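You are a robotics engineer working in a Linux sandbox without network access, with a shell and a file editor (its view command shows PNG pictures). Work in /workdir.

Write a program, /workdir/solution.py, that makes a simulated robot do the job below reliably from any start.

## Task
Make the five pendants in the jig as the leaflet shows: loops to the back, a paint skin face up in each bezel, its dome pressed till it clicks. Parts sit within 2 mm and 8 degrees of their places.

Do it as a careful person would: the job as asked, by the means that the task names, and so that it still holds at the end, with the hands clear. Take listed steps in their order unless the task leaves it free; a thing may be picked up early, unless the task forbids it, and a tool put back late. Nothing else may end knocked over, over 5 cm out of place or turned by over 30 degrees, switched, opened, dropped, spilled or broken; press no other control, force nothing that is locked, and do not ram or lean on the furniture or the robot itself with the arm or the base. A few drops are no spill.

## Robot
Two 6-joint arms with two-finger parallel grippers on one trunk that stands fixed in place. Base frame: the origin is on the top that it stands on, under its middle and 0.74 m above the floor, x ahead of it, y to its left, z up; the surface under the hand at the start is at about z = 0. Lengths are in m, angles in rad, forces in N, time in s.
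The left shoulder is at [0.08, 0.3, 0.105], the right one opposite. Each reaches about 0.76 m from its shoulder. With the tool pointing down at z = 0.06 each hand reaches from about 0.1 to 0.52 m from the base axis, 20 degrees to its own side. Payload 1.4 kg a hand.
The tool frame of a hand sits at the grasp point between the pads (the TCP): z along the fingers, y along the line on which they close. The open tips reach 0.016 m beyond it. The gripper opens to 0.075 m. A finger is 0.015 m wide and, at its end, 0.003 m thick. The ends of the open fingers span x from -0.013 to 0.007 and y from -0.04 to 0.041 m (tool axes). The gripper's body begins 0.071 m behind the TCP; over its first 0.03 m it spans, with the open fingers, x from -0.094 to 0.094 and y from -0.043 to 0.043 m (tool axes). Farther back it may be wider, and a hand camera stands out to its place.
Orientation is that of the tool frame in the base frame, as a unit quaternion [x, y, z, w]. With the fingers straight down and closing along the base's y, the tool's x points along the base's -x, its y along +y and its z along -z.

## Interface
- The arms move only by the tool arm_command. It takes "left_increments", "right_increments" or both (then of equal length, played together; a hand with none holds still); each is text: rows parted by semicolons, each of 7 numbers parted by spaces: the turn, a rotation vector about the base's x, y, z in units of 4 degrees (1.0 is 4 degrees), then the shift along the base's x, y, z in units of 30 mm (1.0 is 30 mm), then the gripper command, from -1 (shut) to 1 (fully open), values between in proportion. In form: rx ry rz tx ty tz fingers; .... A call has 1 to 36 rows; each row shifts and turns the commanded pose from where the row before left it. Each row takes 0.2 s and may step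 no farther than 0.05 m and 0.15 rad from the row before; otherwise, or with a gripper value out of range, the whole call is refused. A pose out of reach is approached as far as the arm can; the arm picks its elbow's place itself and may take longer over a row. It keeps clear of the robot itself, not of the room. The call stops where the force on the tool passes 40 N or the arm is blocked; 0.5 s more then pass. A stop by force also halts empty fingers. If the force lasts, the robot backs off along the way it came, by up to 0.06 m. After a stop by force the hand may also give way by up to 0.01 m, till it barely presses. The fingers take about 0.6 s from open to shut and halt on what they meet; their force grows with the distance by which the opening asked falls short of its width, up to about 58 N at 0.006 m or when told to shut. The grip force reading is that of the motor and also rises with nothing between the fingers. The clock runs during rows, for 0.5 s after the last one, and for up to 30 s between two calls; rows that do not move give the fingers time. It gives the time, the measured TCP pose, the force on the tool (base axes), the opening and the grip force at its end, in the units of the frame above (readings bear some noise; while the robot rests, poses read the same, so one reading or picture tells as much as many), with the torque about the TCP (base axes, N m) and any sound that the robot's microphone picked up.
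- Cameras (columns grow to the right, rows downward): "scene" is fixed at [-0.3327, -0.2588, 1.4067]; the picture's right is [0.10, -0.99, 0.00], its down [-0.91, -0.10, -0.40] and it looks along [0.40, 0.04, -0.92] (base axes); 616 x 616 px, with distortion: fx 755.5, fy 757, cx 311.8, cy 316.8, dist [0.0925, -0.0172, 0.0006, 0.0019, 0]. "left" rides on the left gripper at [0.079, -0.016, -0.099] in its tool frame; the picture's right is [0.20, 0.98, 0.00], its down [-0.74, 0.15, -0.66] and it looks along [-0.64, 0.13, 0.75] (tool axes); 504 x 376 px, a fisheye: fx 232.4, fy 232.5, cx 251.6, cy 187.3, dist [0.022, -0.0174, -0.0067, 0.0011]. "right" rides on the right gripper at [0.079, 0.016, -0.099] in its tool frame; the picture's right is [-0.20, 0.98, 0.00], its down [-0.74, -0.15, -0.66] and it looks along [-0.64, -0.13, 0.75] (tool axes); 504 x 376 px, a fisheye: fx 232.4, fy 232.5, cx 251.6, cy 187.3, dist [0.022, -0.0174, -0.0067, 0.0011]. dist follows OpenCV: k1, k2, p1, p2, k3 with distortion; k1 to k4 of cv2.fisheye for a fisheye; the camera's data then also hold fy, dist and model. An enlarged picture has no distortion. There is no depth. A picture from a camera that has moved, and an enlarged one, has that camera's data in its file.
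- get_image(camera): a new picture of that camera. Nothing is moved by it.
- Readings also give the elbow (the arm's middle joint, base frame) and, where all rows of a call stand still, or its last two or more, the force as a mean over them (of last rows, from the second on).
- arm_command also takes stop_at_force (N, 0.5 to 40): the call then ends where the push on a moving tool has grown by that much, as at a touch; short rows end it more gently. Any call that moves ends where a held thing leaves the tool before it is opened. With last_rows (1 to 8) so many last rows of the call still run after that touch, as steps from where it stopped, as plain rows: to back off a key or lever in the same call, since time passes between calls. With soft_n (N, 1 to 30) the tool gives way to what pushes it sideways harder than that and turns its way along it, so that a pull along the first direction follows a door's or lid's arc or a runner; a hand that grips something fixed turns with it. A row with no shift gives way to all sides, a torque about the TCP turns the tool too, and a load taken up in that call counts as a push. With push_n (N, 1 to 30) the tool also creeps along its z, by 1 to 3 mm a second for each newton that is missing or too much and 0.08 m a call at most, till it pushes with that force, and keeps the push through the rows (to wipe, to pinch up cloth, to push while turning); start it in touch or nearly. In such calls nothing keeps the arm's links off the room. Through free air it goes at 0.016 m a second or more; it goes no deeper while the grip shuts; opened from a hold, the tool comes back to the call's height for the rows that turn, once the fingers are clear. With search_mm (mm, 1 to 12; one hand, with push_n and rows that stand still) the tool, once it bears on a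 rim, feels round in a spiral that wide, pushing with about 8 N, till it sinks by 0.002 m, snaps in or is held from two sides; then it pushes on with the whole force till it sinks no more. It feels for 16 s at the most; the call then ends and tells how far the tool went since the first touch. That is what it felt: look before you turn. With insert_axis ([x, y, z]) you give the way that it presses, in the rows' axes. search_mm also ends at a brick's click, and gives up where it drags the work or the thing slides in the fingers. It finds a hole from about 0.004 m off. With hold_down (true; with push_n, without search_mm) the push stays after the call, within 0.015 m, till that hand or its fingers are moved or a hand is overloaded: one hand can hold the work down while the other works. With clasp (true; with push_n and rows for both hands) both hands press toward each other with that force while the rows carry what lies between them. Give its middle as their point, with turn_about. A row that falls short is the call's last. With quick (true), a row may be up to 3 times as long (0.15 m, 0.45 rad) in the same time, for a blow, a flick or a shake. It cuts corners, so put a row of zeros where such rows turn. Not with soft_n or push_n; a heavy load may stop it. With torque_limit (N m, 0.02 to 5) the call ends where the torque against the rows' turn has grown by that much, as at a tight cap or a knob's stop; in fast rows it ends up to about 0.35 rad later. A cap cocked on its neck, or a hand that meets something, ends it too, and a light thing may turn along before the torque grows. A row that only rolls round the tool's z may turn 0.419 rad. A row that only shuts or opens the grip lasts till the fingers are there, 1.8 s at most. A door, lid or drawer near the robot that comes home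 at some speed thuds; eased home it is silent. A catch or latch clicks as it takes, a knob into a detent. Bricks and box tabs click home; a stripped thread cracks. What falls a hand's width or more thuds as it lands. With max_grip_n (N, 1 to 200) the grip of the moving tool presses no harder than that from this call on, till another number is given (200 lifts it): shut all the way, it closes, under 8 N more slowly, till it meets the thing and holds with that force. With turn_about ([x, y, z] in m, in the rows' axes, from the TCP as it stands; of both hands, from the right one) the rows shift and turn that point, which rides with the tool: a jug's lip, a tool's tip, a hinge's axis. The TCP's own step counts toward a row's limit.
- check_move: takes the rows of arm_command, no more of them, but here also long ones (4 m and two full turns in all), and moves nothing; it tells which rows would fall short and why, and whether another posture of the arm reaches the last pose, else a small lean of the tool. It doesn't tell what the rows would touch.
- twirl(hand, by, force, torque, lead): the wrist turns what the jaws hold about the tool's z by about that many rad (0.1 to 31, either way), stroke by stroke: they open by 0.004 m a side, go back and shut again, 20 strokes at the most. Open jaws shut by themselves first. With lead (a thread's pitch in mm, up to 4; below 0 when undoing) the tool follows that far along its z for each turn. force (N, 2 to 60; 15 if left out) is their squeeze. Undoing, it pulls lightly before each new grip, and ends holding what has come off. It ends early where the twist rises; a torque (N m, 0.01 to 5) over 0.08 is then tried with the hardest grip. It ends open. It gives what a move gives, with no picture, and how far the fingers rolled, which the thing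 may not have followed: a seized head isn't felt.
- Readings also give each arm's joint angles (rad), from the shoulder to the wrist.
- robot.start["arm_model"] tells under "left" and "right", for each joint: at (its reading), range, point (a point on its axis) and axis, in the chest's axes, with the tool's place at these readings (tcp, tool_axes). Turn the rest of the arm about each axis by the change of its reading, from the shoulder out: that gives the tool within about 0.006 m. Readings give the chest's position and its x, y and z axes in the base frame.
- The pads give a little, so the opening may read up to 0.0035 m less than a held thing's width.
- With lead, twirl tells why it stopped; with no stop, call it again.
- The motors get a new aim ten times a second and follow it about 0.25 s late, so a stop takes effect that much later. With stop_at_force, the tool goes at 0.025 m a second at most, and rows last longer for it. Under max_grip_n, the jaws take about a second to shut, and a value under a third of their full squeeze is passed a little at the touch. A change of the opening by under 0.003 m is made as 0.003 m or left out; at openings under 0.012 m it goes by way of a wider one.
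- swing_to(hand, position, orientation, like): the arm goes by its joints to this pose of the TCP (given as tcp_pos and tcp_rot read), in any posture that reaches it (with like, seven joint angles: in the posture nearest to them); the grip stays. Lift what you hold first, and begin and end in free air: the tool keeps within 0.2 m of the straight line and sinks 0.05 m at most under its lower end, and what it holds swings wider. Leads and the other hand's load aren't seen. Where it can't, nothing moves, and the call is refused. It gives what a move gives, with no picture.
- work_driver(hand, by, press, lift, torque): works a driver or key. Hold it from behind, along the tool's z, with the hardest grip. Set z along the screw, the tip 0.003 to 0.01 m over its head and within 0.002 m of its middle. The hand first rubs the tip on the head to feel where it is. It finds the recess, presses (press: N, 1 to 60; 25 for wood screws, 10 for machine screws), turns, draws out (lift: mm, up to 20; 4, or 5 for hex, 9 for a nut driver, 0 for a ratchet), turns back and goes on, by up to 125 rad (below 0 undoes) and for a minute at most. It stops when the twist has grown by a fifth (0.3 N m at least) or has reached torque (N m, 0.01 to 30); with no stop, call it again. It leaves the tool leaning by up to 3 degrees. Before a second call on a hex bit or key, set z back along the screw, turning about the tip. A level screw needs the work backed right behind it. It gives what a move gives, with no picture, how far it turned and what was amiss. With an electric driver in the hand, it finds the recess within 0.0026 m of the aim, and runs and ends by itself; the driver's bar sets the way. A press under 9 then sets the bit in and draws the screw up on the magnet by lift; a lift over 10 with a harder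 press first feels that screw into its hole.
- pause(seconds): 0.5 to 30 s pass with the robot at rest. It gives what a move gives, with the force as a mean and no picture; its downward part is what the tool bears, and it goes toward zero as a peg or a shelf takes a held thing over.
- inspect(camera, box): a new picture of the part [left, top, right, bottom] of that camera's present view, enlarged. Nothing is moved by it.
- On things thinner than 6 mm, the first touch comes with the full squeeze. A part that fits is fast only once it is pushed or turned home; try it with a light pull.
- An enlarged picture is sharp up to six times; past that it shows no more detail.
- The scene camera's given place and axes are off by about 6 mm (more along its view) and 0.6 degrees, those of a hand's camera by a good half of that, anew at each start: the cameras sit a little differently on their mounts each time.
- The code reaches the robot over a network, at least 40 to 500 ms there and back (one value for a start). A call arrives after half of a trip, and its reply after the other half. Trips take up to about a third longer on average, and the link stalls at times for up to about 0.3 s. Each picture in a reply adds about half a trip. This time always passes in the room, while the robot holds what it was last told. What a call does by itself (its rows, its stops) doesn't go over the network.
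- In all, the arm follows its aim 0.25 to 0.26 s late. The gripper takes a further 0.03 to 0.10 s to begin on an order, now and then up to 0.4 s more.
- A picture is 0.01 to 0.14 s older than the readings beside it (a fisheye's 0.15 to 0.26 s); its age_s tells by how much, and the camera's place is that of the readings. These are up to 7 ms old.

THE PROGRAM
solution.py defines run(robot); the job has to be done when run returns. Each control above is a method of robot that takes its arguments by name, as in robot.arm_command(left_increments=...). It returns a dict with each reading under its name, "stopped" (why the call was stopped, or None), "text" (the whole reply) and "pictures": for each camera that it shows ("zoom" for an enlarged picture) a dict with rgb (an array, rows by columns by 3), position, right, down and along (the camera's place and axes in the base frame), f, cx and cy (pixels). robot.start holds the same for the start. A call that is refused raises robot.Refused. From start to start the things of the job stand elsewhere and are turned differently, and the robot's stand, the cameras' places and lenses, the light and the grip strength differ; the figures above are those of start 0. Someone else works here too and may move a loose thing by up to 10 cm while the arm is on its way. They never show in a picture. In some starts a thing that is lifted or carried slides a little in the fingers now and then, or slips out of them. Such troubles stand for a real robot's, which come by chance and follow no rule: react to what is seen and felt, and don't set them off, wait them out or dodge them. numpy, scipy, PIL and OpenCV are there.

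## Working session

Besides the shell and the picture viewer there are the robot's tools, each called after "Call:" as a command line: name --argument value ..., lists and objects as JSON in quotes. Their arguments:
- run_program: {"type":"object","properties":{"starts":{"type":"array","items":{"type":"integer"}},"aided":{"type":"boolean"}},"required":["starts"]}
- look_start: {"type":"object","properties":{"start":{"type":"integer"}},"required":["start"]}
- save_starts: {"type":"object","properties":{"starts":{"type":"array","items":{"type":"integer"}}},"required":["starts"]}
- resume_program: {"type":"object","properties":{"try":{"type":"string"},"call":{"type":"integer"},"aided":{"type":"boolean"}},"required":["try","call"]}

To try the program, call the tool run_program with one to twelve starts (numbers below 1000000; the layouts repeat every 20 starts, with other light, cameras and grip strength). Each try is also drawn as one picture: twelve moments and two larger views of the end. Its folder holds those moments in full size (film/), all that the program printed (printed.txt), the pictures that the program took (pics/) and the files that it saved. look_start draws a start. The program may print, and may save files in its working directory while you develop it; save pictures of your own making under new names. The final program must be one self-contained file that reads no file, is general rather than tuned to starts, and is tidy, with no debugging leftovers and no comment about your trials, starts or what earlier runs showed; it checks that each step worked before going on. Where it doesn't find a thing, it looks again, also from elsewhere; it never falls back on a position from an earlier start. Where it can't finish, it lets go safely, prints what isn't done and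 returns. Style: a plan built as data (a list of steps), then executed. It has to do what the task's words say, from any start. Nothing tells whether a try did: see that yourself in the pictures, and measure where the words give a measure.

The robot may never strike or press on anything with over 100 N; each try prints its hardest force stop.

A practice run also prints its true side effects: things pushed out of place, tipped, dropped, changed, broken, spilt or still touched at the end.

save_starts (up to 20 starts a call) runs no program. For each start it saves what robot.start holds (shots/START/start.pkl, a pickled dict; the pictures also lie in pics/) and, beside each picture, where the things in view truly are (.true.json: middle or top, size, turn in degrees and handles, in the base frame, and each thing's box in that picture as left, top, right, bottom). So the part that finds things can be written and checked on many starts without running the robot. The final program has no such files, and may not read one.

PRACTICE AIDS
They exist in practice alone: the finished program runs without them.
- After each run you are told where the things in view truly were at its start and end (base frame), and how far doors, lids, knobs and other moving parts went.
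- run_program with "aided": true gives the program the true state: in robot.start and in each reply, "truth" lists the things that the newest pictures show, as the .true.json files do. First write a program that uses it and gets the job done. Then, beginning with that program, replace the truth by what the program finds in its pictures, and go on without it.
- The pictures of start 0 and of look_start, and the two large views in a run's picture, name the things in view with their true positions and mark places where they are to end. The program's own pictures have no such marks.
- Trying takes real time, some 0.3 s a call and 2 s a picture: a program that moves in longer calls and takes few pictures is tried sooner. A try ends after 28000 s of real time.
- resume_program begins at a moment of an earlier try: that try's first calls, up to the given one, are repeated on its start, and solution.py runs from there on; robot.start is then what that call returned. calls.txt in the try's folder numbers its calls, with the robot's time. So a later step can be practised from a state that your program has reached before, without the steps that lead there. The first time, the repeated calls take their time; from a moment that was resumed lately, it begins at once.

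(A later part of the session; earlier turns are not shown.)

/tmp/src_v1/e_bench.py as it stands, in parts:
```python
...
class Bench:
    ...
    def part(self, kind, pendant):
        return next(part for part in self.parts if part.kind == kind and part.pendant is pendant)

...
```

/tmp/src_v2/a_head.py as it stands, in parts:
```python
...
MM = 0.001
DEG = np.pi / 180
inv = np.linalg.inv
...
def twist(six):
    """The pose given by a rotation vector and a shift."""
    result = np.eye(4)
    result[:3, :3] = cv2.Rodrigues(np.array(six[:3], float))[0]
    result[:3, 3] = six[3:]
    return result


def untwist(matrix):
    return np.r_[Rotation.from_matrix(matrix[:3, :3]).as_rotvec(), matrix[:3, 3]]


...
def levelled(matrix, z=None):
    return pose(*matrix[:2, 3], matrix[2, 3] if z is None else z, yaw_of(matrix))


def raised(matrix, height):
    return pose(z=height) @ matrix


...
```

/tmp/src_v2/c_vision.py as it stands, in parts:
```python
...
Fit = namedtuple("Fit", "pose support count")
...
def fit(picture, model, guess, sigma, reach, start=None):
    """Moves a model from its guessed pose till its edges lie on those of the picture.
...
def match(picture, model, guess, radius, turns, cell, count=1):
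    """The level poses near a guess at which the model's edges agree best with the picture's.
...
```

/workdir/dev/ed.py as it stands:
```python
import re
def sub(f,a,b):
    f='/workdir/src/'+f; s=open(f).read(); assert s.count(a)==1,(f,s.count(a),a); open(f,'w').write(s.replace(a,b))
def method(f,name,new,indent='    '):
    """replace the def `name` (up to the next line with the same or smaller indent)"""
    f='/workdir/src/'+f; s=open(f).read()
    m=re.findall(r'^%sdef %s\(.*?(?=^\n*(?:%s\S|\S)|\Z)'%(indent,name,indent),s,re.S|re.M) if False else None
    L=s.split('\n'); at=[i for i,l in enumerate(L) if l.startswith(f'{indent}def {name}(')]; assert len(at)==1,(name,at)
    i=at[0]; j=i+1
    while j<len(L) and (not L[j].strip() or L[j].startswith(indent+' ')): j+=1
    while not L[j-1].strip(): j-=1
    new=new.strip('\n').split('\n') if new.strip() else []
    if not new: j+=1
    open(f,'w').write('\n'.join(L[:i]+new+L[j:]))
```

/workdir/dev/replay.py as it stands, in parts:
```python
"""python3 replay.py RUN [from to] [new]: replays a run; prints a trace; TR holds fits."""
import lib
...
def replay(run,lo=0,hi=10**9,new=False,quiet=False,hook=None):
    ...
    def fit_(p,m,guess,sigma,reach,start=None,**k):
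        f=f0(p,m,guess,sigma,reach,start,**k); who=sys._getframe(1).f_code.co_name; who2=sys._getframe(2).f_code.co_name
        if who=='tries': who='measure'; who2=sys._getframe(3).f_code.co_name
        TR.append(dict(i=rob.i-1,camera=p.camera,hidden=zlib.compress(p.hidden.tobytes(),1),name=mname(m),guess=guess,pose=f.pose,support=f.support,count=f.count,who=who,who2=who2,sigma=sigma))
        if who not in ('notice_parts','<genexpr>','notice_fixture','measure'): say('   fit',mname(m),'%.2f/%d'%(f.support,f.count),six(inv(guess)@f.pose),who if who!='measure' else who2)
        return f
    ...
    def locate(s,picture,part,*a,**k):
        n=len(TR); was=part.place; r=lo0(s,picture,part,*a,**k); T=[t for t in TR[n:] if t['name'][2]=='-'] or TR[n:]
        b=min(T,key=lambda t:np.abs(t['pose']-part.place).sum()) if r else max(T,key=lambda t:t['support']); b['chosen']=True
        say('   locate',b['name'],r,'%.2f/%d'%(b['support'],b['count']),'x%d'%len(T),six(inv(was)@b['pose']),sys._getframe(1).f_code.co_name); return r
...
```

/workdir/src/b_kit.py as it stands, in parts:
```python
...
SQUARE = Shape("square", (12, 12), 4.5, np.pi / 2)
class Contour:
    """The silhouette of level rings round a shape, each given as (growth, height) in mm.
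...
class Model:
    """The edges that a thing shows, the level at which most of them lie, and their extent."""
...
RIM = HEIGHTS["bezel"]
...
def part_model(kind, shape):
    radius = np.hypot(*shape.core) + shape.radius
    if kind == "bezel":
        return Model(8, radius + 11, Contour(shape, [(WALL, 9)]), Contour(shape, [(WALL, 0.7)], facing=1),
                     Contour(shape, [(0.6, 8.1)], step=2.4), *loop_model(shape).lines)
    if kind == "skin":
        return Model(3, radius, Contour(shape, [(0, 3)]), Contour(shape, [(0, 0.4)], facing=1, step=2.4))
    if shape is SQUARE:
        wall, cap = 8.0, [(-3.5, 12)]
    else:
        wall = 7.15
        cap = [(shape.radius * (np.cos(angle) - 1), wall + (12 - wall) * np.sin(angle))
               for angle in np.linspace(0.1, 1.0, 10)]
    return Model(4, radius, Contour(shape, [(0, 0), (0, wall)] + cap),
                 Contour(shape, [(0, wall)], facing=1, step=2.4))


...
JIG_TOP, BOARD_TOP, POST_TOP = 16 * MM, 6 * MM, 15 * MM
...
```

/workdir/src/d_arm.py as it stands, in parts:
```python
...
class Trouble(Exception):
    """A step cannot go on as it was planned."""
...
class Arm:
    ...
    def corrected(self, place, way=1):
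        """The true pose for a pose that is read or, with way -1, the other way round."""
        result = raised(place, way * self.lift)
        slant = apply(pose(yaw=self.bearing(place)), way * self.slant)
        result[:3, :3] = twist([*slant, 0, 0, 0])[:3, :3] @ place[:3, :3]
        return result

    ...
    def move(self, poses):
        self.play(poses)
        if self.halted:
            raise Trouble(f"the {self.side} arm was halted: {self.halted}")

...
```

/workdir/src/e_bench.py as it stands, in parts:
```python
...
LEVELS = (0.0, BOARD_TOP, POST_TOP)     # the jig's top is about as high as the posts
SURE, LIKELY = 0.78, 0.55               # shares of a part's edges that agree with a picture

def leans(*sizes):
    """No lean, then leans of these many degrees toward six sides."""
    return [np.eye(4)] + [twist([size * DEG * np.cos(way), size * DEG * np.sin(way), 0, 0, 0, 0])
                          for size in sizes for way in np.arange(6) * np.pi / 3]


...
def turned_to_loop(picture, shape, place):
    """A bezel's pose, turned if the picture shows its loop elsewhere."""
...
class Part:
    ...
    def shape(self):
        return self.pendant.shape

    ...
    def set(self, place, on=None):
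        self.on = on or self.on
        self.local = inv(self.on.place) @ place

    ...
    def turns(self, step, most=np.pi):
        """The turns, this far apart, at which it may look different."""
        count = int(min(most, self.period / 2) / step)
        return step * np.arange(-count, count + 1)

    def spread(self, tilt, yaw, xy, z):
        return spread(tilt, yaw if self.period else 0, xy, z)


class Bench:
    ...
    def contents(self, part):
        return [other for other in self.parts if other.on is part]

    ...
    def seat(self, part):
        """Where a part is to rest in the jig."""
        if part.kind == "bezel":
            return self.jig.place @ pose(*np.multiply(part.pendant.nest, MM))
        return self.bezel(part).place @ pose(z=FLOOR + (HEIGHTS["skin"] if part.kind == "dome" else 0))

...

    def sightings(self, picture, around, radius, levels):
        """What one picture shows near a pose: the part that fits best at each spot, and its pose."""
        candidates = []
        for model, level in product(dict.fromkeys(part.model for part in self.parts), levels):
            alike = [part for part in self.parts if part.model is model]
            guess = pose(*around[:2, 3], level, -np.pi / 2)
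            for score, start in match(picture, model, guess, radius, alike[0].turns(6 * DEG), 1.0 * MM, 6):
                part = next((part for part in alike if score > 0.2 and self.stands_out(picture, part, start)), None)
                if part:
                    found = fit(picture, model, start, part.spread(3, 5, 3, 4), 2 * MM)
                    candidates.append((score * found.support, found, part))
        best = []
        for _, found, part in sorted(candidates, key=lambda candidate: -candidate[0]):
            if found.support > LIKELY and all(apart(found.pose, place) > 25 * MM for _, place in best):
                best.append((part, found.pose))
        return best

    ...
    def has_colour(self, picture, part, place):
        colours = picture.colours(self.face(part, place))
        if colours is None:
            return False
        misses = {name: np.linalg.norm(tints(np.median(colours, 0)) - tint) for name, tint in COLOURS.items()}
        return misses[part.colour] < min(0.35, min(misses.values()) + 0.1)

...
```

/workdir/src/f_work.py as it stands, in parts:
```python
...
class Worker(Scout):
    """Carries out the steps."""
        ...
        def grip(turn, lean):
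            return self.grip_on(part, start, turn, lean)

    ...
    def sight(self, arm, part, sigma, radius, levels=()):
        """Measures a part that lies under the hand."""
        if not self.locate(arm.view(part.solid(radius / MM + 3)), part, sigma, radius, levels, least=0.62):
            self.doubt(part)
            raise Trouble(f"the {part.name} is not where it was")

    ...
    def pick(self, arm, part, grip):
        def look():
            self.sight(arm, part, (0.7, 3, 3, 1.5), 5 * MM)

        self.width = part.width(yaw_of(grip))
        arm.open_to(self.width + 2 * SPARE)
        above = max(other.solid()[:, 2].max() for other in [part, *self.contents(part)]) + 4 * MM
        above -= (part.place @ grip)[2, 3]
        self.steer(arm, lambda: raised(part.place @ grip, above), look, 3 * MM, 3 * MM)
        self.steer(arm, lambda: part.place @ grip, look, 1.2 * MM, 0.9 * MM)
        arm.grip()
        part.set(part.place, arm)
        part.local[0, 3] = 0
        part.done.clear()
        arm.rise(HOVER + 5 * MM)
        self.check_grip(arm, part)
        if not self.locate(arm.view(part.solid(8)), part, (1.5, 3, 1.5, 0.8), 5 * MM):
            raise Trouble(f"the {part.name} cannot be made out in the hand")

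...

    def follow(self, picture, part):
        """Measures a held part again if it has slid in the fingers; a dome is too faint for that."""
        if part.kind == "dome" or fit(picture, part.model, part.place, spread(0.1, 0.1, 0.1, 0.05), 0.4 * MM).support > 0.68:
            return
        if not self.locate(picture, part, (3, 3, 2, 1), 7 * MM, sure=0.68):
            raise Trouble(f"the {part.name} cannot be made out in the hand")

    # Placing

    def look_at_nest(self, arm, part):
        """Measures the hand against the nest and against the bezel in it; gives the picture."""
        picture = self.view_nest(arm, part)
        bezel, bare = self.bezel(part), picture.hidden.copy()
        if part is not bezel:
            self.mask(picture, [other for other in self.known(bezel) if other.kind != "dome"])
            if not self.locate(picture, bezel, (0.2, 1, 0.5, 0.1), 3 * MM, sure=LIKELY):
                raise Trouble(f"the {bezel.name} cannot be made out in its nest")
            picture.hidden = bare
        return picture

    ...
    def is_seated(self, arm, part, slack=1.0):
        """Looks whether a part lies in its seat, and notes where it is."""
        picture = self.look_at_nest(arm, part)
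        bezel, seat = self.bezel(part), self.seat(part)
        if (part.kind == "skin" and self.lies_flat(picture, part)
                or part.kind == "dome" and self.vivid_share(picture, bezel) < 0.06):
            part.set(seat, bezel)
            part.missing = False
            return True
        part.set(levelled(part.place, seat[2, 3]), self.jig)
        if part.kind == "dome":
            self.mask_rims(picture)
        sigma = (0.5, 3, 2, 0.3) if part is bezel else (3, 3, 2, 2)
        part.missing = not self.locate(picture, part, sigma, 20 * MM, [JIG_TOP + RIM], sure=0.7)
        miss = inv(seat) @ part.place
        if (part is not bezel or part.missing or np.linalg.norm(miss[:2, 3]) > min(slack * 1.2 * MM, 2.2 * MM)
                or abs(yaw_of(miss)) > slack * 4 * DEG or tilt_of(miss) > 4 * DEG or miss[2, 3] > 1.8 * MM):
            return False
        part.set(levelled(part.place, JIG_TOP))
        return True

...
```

View /workdir/dev/a.png

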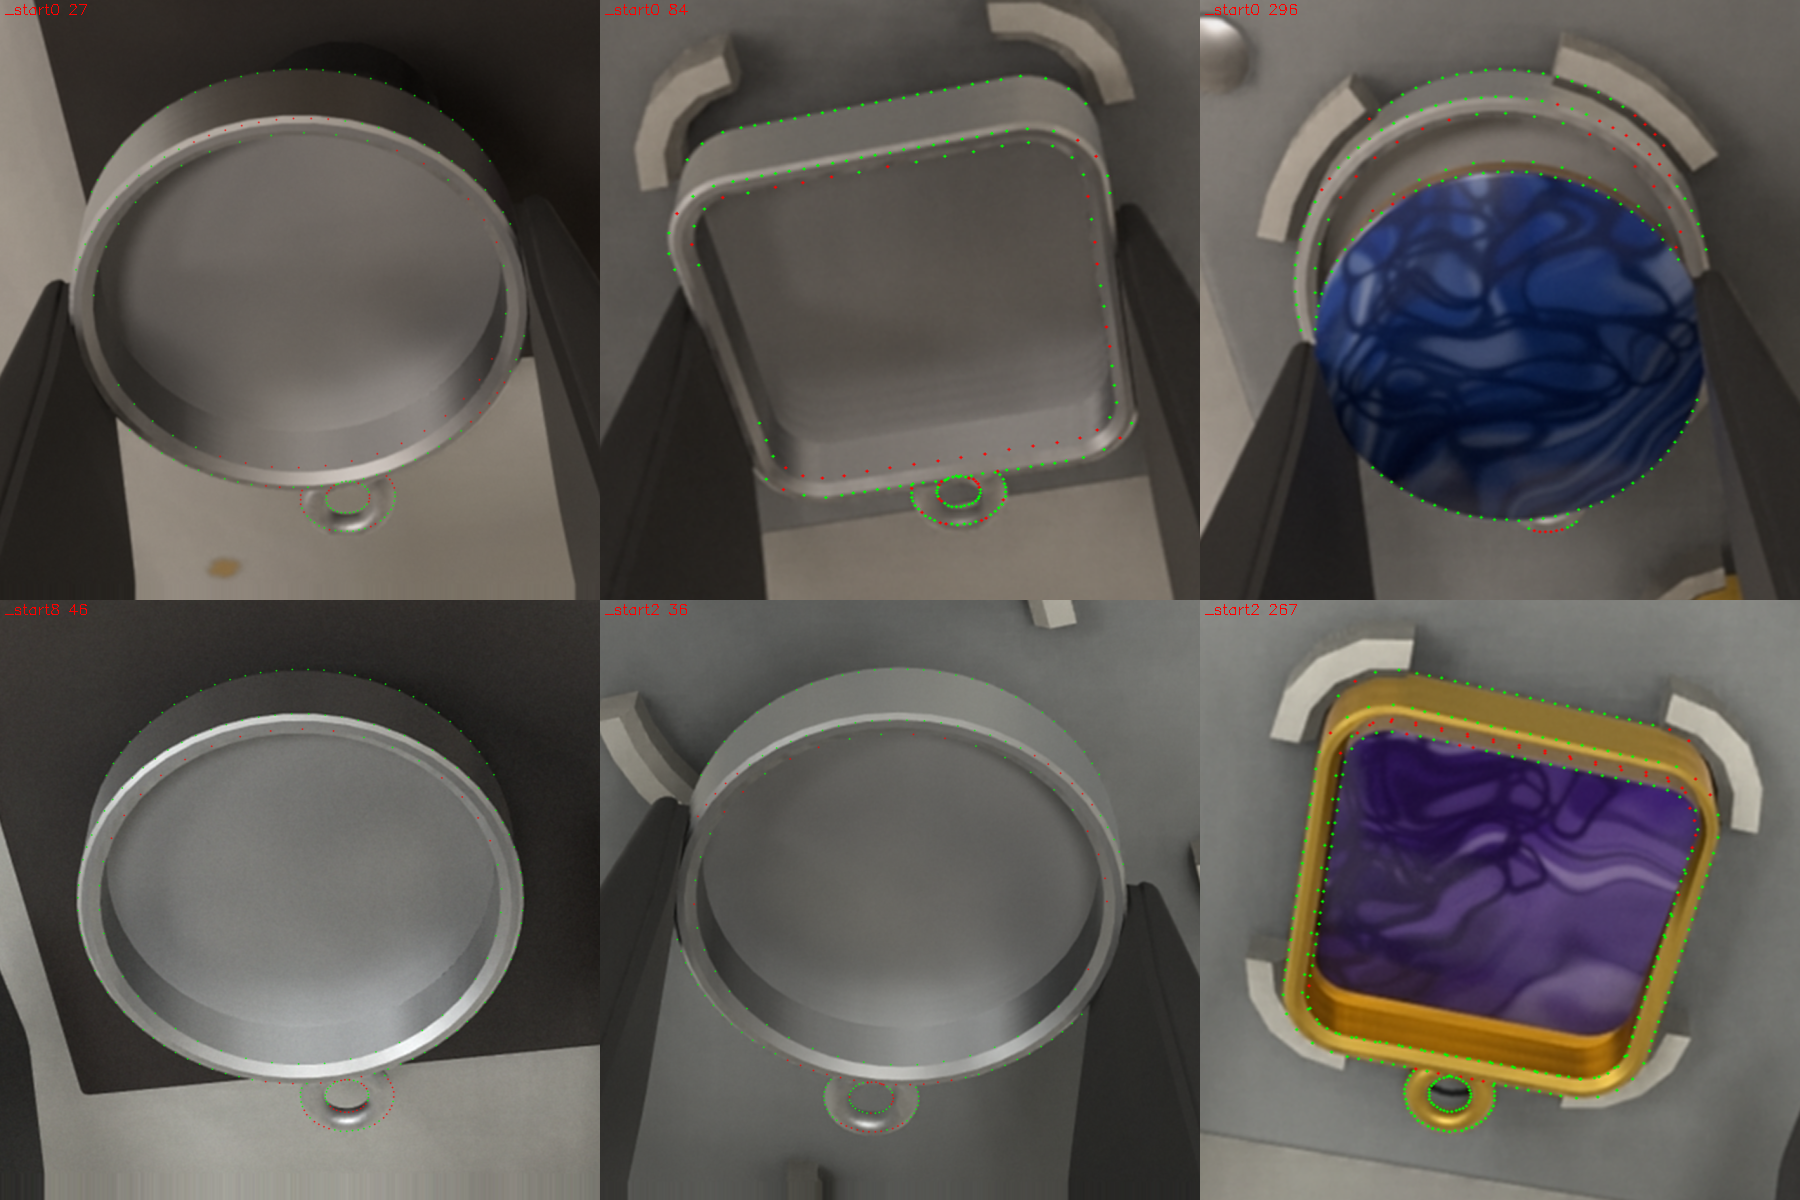

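```bash
cd /workdir/dev; python3 - <<'E'
from ed import *
sub('b_kit.py','''    if shape is SQUARE:
        wall, cap = 8.0, [(-3.5, 12)]
    else:
        wall = 7.15
        cap = [(shape.radius * (np.cos(angle) - 1), wall + (12 - wall) * np.sin(angle))
               for angle in np.linspace(0.1, 1.0, 10)]
    return Model(4, radius, Contour(shape, [(0, 0), (0, wall)] + cap),
                 Contour(shape, [(0, wall)], facing=1, step=2.4))
''','''    cap = [(shape.radius * (np.cos(angle) - 1), 7.2 + 4.8 * np.sin(angle)) for angle in np.linspace(0.1, 1.0, 10)]
    return Model(4, radius, Contour(shape, [(0, 0), (0, 7.2)] + ([(-3.5, 12)] if shape is SQUARE else cap)))
''')
sub('e_bench.py','''SURE, LIKELY = 0.78, 0.55               # shares''','''SURE, FAIR, LIKELY = 0.82, 0.64, 0.52   # shares''')
method('e_bench.py','locate','''
    def locate(self, picture, part, sigma, radius, levels=()):
        """Measures a part within this distance of its last pose; tells whether it is there.

        sigma says how far off it is expected to be.  Where the picture does not bear that out,
        the part is tried turned, aslant and at these other levels.
        """
        last, model = part.place, part.model
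        shows_colour = part.kind != "dome" and not part.done and not self.contents(part)

        def upright():
            yield fit(picture, model, last, part.spread(*sigma), min(radius, 2 * MM))
            (_, start), = match(picture, model, last, radius, part.turns(3 * DEG, 20 * DEG), 0.6 * MM)
            yield fit(picture, model, start, part.spread(*sigma), 1.5 * MM)
            if part.on in self.arms:
                yield fit(picture, model, raised(last, -2.5 * MM), part.spread(*sigma), 2 * MM)

        def aslant():
            for lean, guess in product(leans(11, 23), [last] + [levelled(last, z) for z in levels]):
                (_, start), = match(picture, model, guess @ lean, radius + 3 * MM,
                                    part.turns(6 * DEG, 32 * DEG), 0.9 * MM)
                yield fit(picture, model, start, part.spread(8, 8, 5, 5), 3 * MM)

        def best_of(fits):
            best = Fit(last, 0.0, 0)
            for found in fits:
                if (found.support > best.support + 0.03 and found.count > 30
                        and (not shows_colour or self.has_colour(picture, part, found.pose))):
                    best = found
                if best.support > SURE:
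                    break
            return best

        best = best_of(upright())
        if best.support < FAIR:
            other = best_of(aslant())
            best = other if other.support > max(best.support + 0.12, FAIR) else best
        if best.support > LIKELY:
            part.set(turned_to_loop(picture, part.shape, best.pose) if part.kind == "bezel" else best.pose)
        return best.support > LIKELY
''')
sub('f_work.py','''radius, levels, least=0.62):''','''radius, levels):''')
sub('f_work.py',''', 20 * MM, [JIG_TOP + RIM], sure=0.7)''',''', 20 * MM, [JIG_TOP + RIM])''')
sub('f_work.py','''3 * MM, sure=LIKELY):''','''3 * MM):''')
sub('f_work.py','''(1.5, 3, 1.5, 0.8), 5 * MM)''','''(1.5, 3, 0.8, 1.5), 4 * MM)''')
method('f_work.py','follow','''
    def follow(self, picture, part):
        """Measures a held part again if it has slid in the fingers; a dome is too faint for that."""
        if part.kind == "dome":
            return
        unmoved = fit(picture, part.model, part.place, spread(0.1, 0.1, 0.1, 0.05), 0.4 * MM).support > FAIR
        if not unmoved and not self.locate(picture, part, (2, 3, 1, 2), 6 * MM):
            raise Trouble(f"the {part.name} cannot be made out in the hand")
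''')
s=open('replay.py').read()
s=s.replace("if who=='tries': who='measure'; who2=sys._getframe(3).f_code.co_name","if who in('tries','upright','aslant'): who='measure'")
s=s.replace("('notice_parts','<genexpr>',","('notice_parts','sightings','<genexpr>',")
s=s.replace("b=min(T,key=lambda t:np.abs(t['pose']-part.place).sum())","b=min(T,key=lambda t:np.abs(t['pose']-part.place)[:3,3].sum())")
open('replay.py','w').write(s)
E
cat > x5.py <<'E'

_put=Worker.put
def _bad_put(s,part):
    s.dropped=getattr(s,'dropped',set())
    rng=np.random.default_rng(int(abs(s.robot.start['left_tcp_pos'][0]*1e4+s.robot.start['right_tcp_pos'][1]*1e7))+s.parts.index(part))
    if part not in s.dropped and rng.random()<DROP:
        s.dropped.add(part); arm=part.on; share=rng.random()**.7
        route=arm.route(arm.corrected(s.seat(part)@inv(part.local),-1)); k=share*(len(route)-1); a,b=route[int(k)],route[int(k)+1]
        arm.move(route[:int(k)+1]+[a@twist(untwist(inv(a)@b)*(k%1))]); arm.grip(arm.opening+8*MM); arm.grip()
        raise Trouble('DROPPED at %.2f'%share)
    _put(s,part)
Worker.put=_bad_put
DROP=0.4
E
cd ..; python3 dev/build.py dev/x5.py
```

```text
1668 lines
```

Call:
run_program --starts '[11,12,13]'

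```text
start 11: the program ran to its end; ended at 1810 s after 901 calls; force stops 0; side effects: none; picture: runs/019_start11/film.png
truly, at the start (base frame, m): round bezel middle [0.172, -0.139, 0.02], turned -64.0 degrees; round paint skin middle [0.252, -0.445, 0.016], turned -120.0 degrees; oval bezel middle [0.109, 0.06, 0.02], turned -78.0 degrees; oval paint skin middle [0.197, 0.015, 0.016], turned -77.0 degrees; round bezel middle [0.243, -0.116, 0.02], turned -68.0 degrees; round paint skin middle [0.175, 0.082, 0.016], turned -72.0 degrees; square bezel middle [0.151, -0.072, 0.02], turned -65.0 degrees; square paint skin middle [0.228, -0.511, 0.016], turned -105.0 degrees; square bezel middle [0.13, -0.007, 0.02], turned -84.0 degrees; square paint skin middle [0.218, -0.051, 0.016], turned -62.0 degrees; round glass dome middle [0.159, -0.485, 0.021], turned -118.0 degrees; oval glass dome middle [0.204, -0.576, 0.021], turned -114.0 degrees; round glass dome middle [0.11, -0.616, 0.021], turned -110.0 degrees; square glass dome middle [0.183, -0.419, 0.021], turned -106.0 degrees; square glass dome middle [0.134, -0.55, 0.021], turned -102.0 degrees; dome board middle [0.181, -0.531, 0.008], turned -110.0 degrees
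truly, at the end (base frame, m): round bezel middle [0.235, -0.216, 0.021], turned -95.0 degrees; round paint skin middle [0.23, -0.216, 0.019], turned 161.0 degrees; oval bezel middle [0.235, -0.28, 0.021], turned -92.0 degrees; oval paint skin middle [0.23, -0.281, 0.019], turned -91.0 degrees; round bezel middle [0.234, -0.344, 0.021], turned -90.0 degrees; round paint skin middle [0.23, -0.344, 0.019], turned -71.0 degrees; square bezel middle [0.297, -0.246, 0.021], turned -90.0 degrees; square paint skin middle [0.293, -0.246, 0.019], turned -90.0 degrees; square bezel middle [0.297, -0.314, 0.021], turned -91.0 degrees; square paint skin middle [0.254, -0.25, 0.023], turned -2.0 degrees; round glass dome middle [0.23, -0.344, 0.027], turned -119.0 degrees; oval glass dome middle [0.231, -0.28, 0.027], turned -90.0 degrees; round glass dome middle [0.231, -0.216, 0.027], turned -101.0 degrees; square glass dome middle [0.293, -0.246, 0.027], turned -90.0 degrees; square glass dome middle [0.134, -0.55, 0.021], turned -102.0 degrees; leaflet middle [0.474, -0.368, 0.133], turned -90.0 degrees
To seat the silver round bezel: DROPPED at 0.87.
To seat the silver round bezel: the right hand cannot make out the nest.
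To seat the pink round skin: DROPPED at 0.87.
To seat the purple square skin: DROPPED at 0.67.
To seat the pink round skin: no arm can bring the pink round skin to its place.
To seat the purple square skin: no arm can bring the purple square skin to its place.
To seat the pink round skin: the pink round skin is nowhere to be seen.
To seat the purple square skin: no arm can bring the purple square skin to its place.
To seat the purple square skin: the purple square skin is nowhere to be seen.
To seat the purple square skin: no arm can bring the purple square skin to its place.
To seat the purple square skin: the purple square skin is nowhere to be seen.
To seat the purple square skin: no arm can bring the purple square skin to its place.
To press the clear square dome: the clear square dome did not click.
To seat the clear oval dome: DROPPED at 0.57.
To press the clear square dome: the clear square dome did not click.
To press the clear square dome: the clear square dome did not click.
To press the clear square dome: the clear square dome did not click.
Not done: seat the purple square skin.
Not done: seat the clear square dome.
Not done: press the clear square dome.
Not done: check the gold square bezel.

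start 12: the program ran to its end; ended at 3510 s after 1510 calls; force stops 0; side effects: none; picture: runs/019_start12/film.png
truly, at the start (base frame, m): round bezel middle [0.175, -0.075, 0.02], turned -80.0 degrees; round paint skin middle [0.22, -0.451, 0.016], turned -71.0 degrees; oval bezel middle [0.167, 0.134, 0.02], turned -94.0 degrees; oval paint skin middle [0.24, 0.067, 0.016], turned -93.0 degrees; round bezel middle [0.249, -0.073, 0.02], turned -84.0 degrees; round paint skin middle [0.237, 0.137, 0.016], turned -88.0 degrees; square bezel middle [0.172, -0.005, 0.02], turned -81.0 degrees; square paint skin middle [0.254, -0.512, 0.016], turned -56.0 degrees; square bezel middle [0.17, 0.063, 0.02], turned -100.0 degrees; square paint skin middle [0.242, -0.003, 0.016], turned -78.0 degrees; round glass dome middle [0.19, -0.548, 0.021], turned -69.0 degrees; oval glass dome middle [0.289, -0.573, 0.021], turned -65.0 degrees; round glass dome middle [0.259, -0.67, 0.021], turned -61.0 degrees; square glass dome middle [0.156, -0.487, 0.021], turned -57.0 degrees; square glass dome middle [0.224, -0.609, 0.021], turned -53.0 degrees; leaflet middle [0.507, -0.183, 0.133], turned -96.0 degrees
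truly, at the end (base frame, m): round bezel middle [0.235, -0.216, 0.021], turned -90.0 degrees; round paint skin middle [0.253, -0.252, 0.023], turned -64.0 degrees; oval bezel middle [0.235, -0.281, 0.021], turned -90.0 degrees; oval paint skin middle [0.231, -0.281, 0.019], turned -93.0 degrees; round bezel middle [0.249, -0.155, 0.005], turned -81.0 degrees; round paint skin middle [0.237, 0.139, 0.016], turned -88.0 degrees; square bezel middle [0.297, -0.246, 0.021], turned -91.0 degrees; square paint skin middle [0.292, -0.246, 0.019], turned -91.0 degrees; square bezel middle [0.297, -0.314, 0.021], turned -90.0 degrees; square paint skin middle [0.292, -0.314, 0.019], turned 90.0 degrees; round glass dome middle [0.19, -0.548, 0.021], turned -69.0 degrees; oval glass dome middle [0.289, -0.573, 0.021], turned -65.0 degrees; round glass dome middle [0.259, -0.67, 0.021], turned -61.0 degrees; square glass dome middle [0.293, -0.246, 0.027], turned -91.0 degrees; square glass dome middle [0.291, -0.315, 0.027], turned 1.0 degrees; leaflet middle [0.507, -0.183, 0.133], turned -96.0 degrees
he purple square skin: the right hand does not settle where it should.
To seat the green oval skin: the copper oval bezel cannot be made out in its nest.
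To seat the pink round skin: no arm can bring the pink round skin to its place.
To seat the purple square skin: the right hand does not settle where it should.
To seat the green oval skin: no arm can bring the green oval skin to its place.
To seat the pink round skin: the pink round skin is nowhere to be seen.
To seat the purple square skin: the right hand does not settle where it should.
To seat the green oval skin: the copper oval bezel cannot be made out in its nest.
To seat the pink round skin: no arm can bring the pink round skin to its place.
To seat the purple square skin: the right hand does not settle where it should.
To seat the green oval skin: no arm can bring the green oval skin to its place.
To seat the pink round skin: the pink round skin is nowhere to be seen.
To seat the purple square skin: the right hand does not settle where it should.
To seat the green oval skin: the copper oval bezel cannot be made out in its nest.
To seat the pink round skin: no arm can bring the pink round skin to its place.
To seat the green oval skin: no arm can bring the green oval skin to its place.
To seat the pink round skin: the pink round skin is nowhere to be seen.
To seat the green oval skin: the left arm was halted: out of reach.
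To seat the clear square dome: DROPPED at 0.74.
To press the clear square dome: the clear square dome did not click.
To press the clear square dome: the clear square dome did not click.
To press the clear square dome: the clear square dome did not click.
To press the clear square dome: the clear square dome did not click.
To press the clear square dome: the clear square dome did not click.
To press the clear square dome: the clear square dome did not click.
To press the clear square dome: the clear square dome did not click.
Not done: seat the silver round bezel.
Not done: seat the pink round skin.
Not done: seat the green oval skin.
Not done: seat the blue round skin.
Not done: seat the clear round dome.
Not done: press the clear round dome.
Not done: seat the clear oval dome.
Not done: press the clear oval dome.
Not done: press the clear square dome.
Not done: seat the clear round dome.
Not done: press the clear round dome.
Not done: check the silver round bezel.
Not done: check the gold round bezel.
Not done: check the gold square bezel.
Not done: check the copper oval bezel.

start 13: the program ran to its end; ended at 3289 s after 1227 calls; force stops 0; side effects: none; picture: runs/019_start13/film.png
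truly, at the start (base frame, m): round bezel middle [0.212, -0.109, 0.02], turned -81.0 degrees; round paint skin middle [0.28, -0.468, 0.016], turned -118.0 degrees; oval bezel middle [0.21, 0.1, 0.02], turned -95.0 degrees; oval paint skin middle [0.281, 0.031, 0.016], turned -94.0 degrees; round bezel middle [0.286, -0.108, 0.02], turned -85.0 degrees; round paint skin middle [0.28, 0.101, 0.016], turned -89.0 degrees; square bezel middle [0.211, -0.039, 0.02], turned -82.0 degrees; square paint skin middle [0.259, -0.534, 0.016], turned -103.0 degrees; square bezel middle [0.211, 0.03, 0.02], turned -101.0 degrees; square paint skin middle [0.281, -0.039, 0.016], turned -79.0 degrees; round glass dome middle [0.188, -0.512, 0.021], turned -116.0 degrees; oval glass dome middle [0.237, -0.601, 0.021], turned -112.0 degrees; round glass dome middle [0.146, -0.645, 0.021], turned -108.0 degrees; square glass dome middle [0.21, -0.445, 0.021], turned -104.0 degrees; square glass dome middle [0.167, -0.578, 0.021], turned -100.0 degrees; leaflet middle [0.486, -0.341, 0.133], turned -96.0 degrees
truly, at the end (base frame, m): round bezel middle [0.236, -0.216, 0.021], turned -90.0 degrees; round paint skin middle [0.232, -0.216, 0.019], turned -116.0 degrees; oval bezel middle [0.105, -0.493, 0.005], turned 67.0 degrees; oval paint skin middle [0.108, -0.494, 0.003], turned 65.0 degrees; round bezel middle [0.235, -0.344, 0.021], turned -90.0 degrees; round paint skin middle [0.257, -0.245, 0.021], turned -98.0 degrees; square bezel middle [0.297, -0.246, 0.021], turned -90.0 degrees; square paint skin middle [0.308, -0.356, 0.017], turned -86.0 degrees; square bezel middle [0.297, -0.314, 0.021], turned -91.0 degrees; square paint skin middle [0.293, -0.315, 0.019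], turned -92.0 degrees; round glass dome middle [0.188, -0.512, 0.021], turned -116.0 degrees; oval glass dome middle [0.237, -0.601, 0.021], turned -112.0 degrees; round glass dome middle [0.289, -0.384, 0.015], turned -59.0 degrees; square glass dome middle [0.293, -0.314, 0.027], turned -91.0 degrees; square glass dome middle [0.167, -0.578, 0.021], turned -100.0 degrees; leaflet middle [0.486, -0.341, 0.133], turned -96.0 degrees
arm can bring the blue round skin to its place.
To seat the orange square skin: the orange square skin is nowhere to be seen.
To seat the green oval skin: the copper oval bezel cannot be made out in its nest.
To seat the green oval skin: the copper oval bezel cannot be made out in its nest.
To seat the green oval skin: the green oval skin is not where it was.
To seat the copper oval bezel: the copper oval bezel is nowhere to be seen.
To seat the copper oval bezel: the copper oval bezel is nowhere to be seen.
To seat the copper oval bezel: the copper oval bezel is nowhere to be seen.
To seat the copper oval bezel: the copper oval bezel is nowhere to be seen.
To seat the copper oval bezel: the copper oval bezel is nowhere to be seen.
To seat the blue round skin: no arm can bring the blue round skin to its place.
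To seat the orange square skin: no arm can bring the orange square skin to its place.
To seat the blue round skin: the blue round skin is nowhere to be seen.
To seat the orange square skin: no arm can bring the orange square skin to its place.
To seat the blue round skin: no arm can bring the blue round skin to its place.
To seat the clear square dome: DROPPED at 0.81.
To seat the clear round dome: DROPPED at 0.70.
To seat the clear square dome: no arm can bring the clear square dome to its place.
To seat the clear round dome: no arm can bring the clear round dome to its place.
To seat the clear square dome: no arm can bring the clear square dome to its place.
To seat the clear round dome: the clear round dome is nowhere to be seen.
To seat the clear round dome: no arm can bring the clear round dome to its place.
To seat the clear round dome: no arm can bring the clear round dome to its place.
To seat the clear round dome: no arm can bring the clear round dome to its place.
To seat the clear round dome: no arm can bring the clear round dome to its place.
Not done: seat the copper oval bezel.
Not done: seat the orange square skin.
Not done: seat the green oval skin.
Not done: seat the blue round skin.
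Not done: seat the clear round dome.
Not done: press the clear round dome.
Not done: seat the clear square dome.
Not done: press the clear square dome.
Not done: seat the clear oval dome.
Not done: press the clear oval dome.
Not done: seat the clear round dome.
Not done: press the clear round dome.
Not done: check the silver round bezel.
Not done: check the gold round bezel.
Not done: check the silver square bezel.
Not done: check the copper oval bezel.
```

```bash
cd /workdir && ls && wc -l src/*.py && ls dev runs 2>/dev/null | head -100
```

```text
dev
keep
pics
runs
shots
solution.py
src
start0
   88 src/a_head.py
  204 src/b_kit.py
  173 src/c_vision.py
  255 src/d_arm.py
  373 src/e_bench.py
  500 src/f_work.py
   61 src/g_plan.py
 1654 total
dev:
a.png
b.png
base.py
build.py
bundle.py
cal1.py
cal2.py
cal3.py
crop.py
digest.py
domes.pkl
e1.py
e2.py
e3.py
e4.py
e5.py
ed.py
fing.py
fitj.py
geo.py
hyst.py
jigviews.pkl
jigviews2.pkl
lay.py
lib.py
mont.py
partviews.pkl
pv3.pkl
pv4.pkl
rec.py
replay.py
sheet.py
sheet0.png
sheet1.png
sheet2.png
sheet3.png
sheet4.png
show.py
t1.py
t10.py
t11.py
t12.py
t13.py
t14.py
t15.py
t16.py
t2.py
t3.py
t4.py
t5.py
t6.py
t7.py
t8.py
t9.py
v.py
w.py
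x1.py
x2.py
x3.py
x4.py
x5.py

runs:
002_start1
003_start5
004_start5
005_start5
006_start5
007_start14
008_start4
009_start4
010_start17
010_start9
011_start7
012_start7
013_start7
014_start7
015_start7
016_start3
016_start7
017_start1
017_start9
018_start0
018_start2
018_start6
018_start8
019_start11
019_start12
019_start13
```

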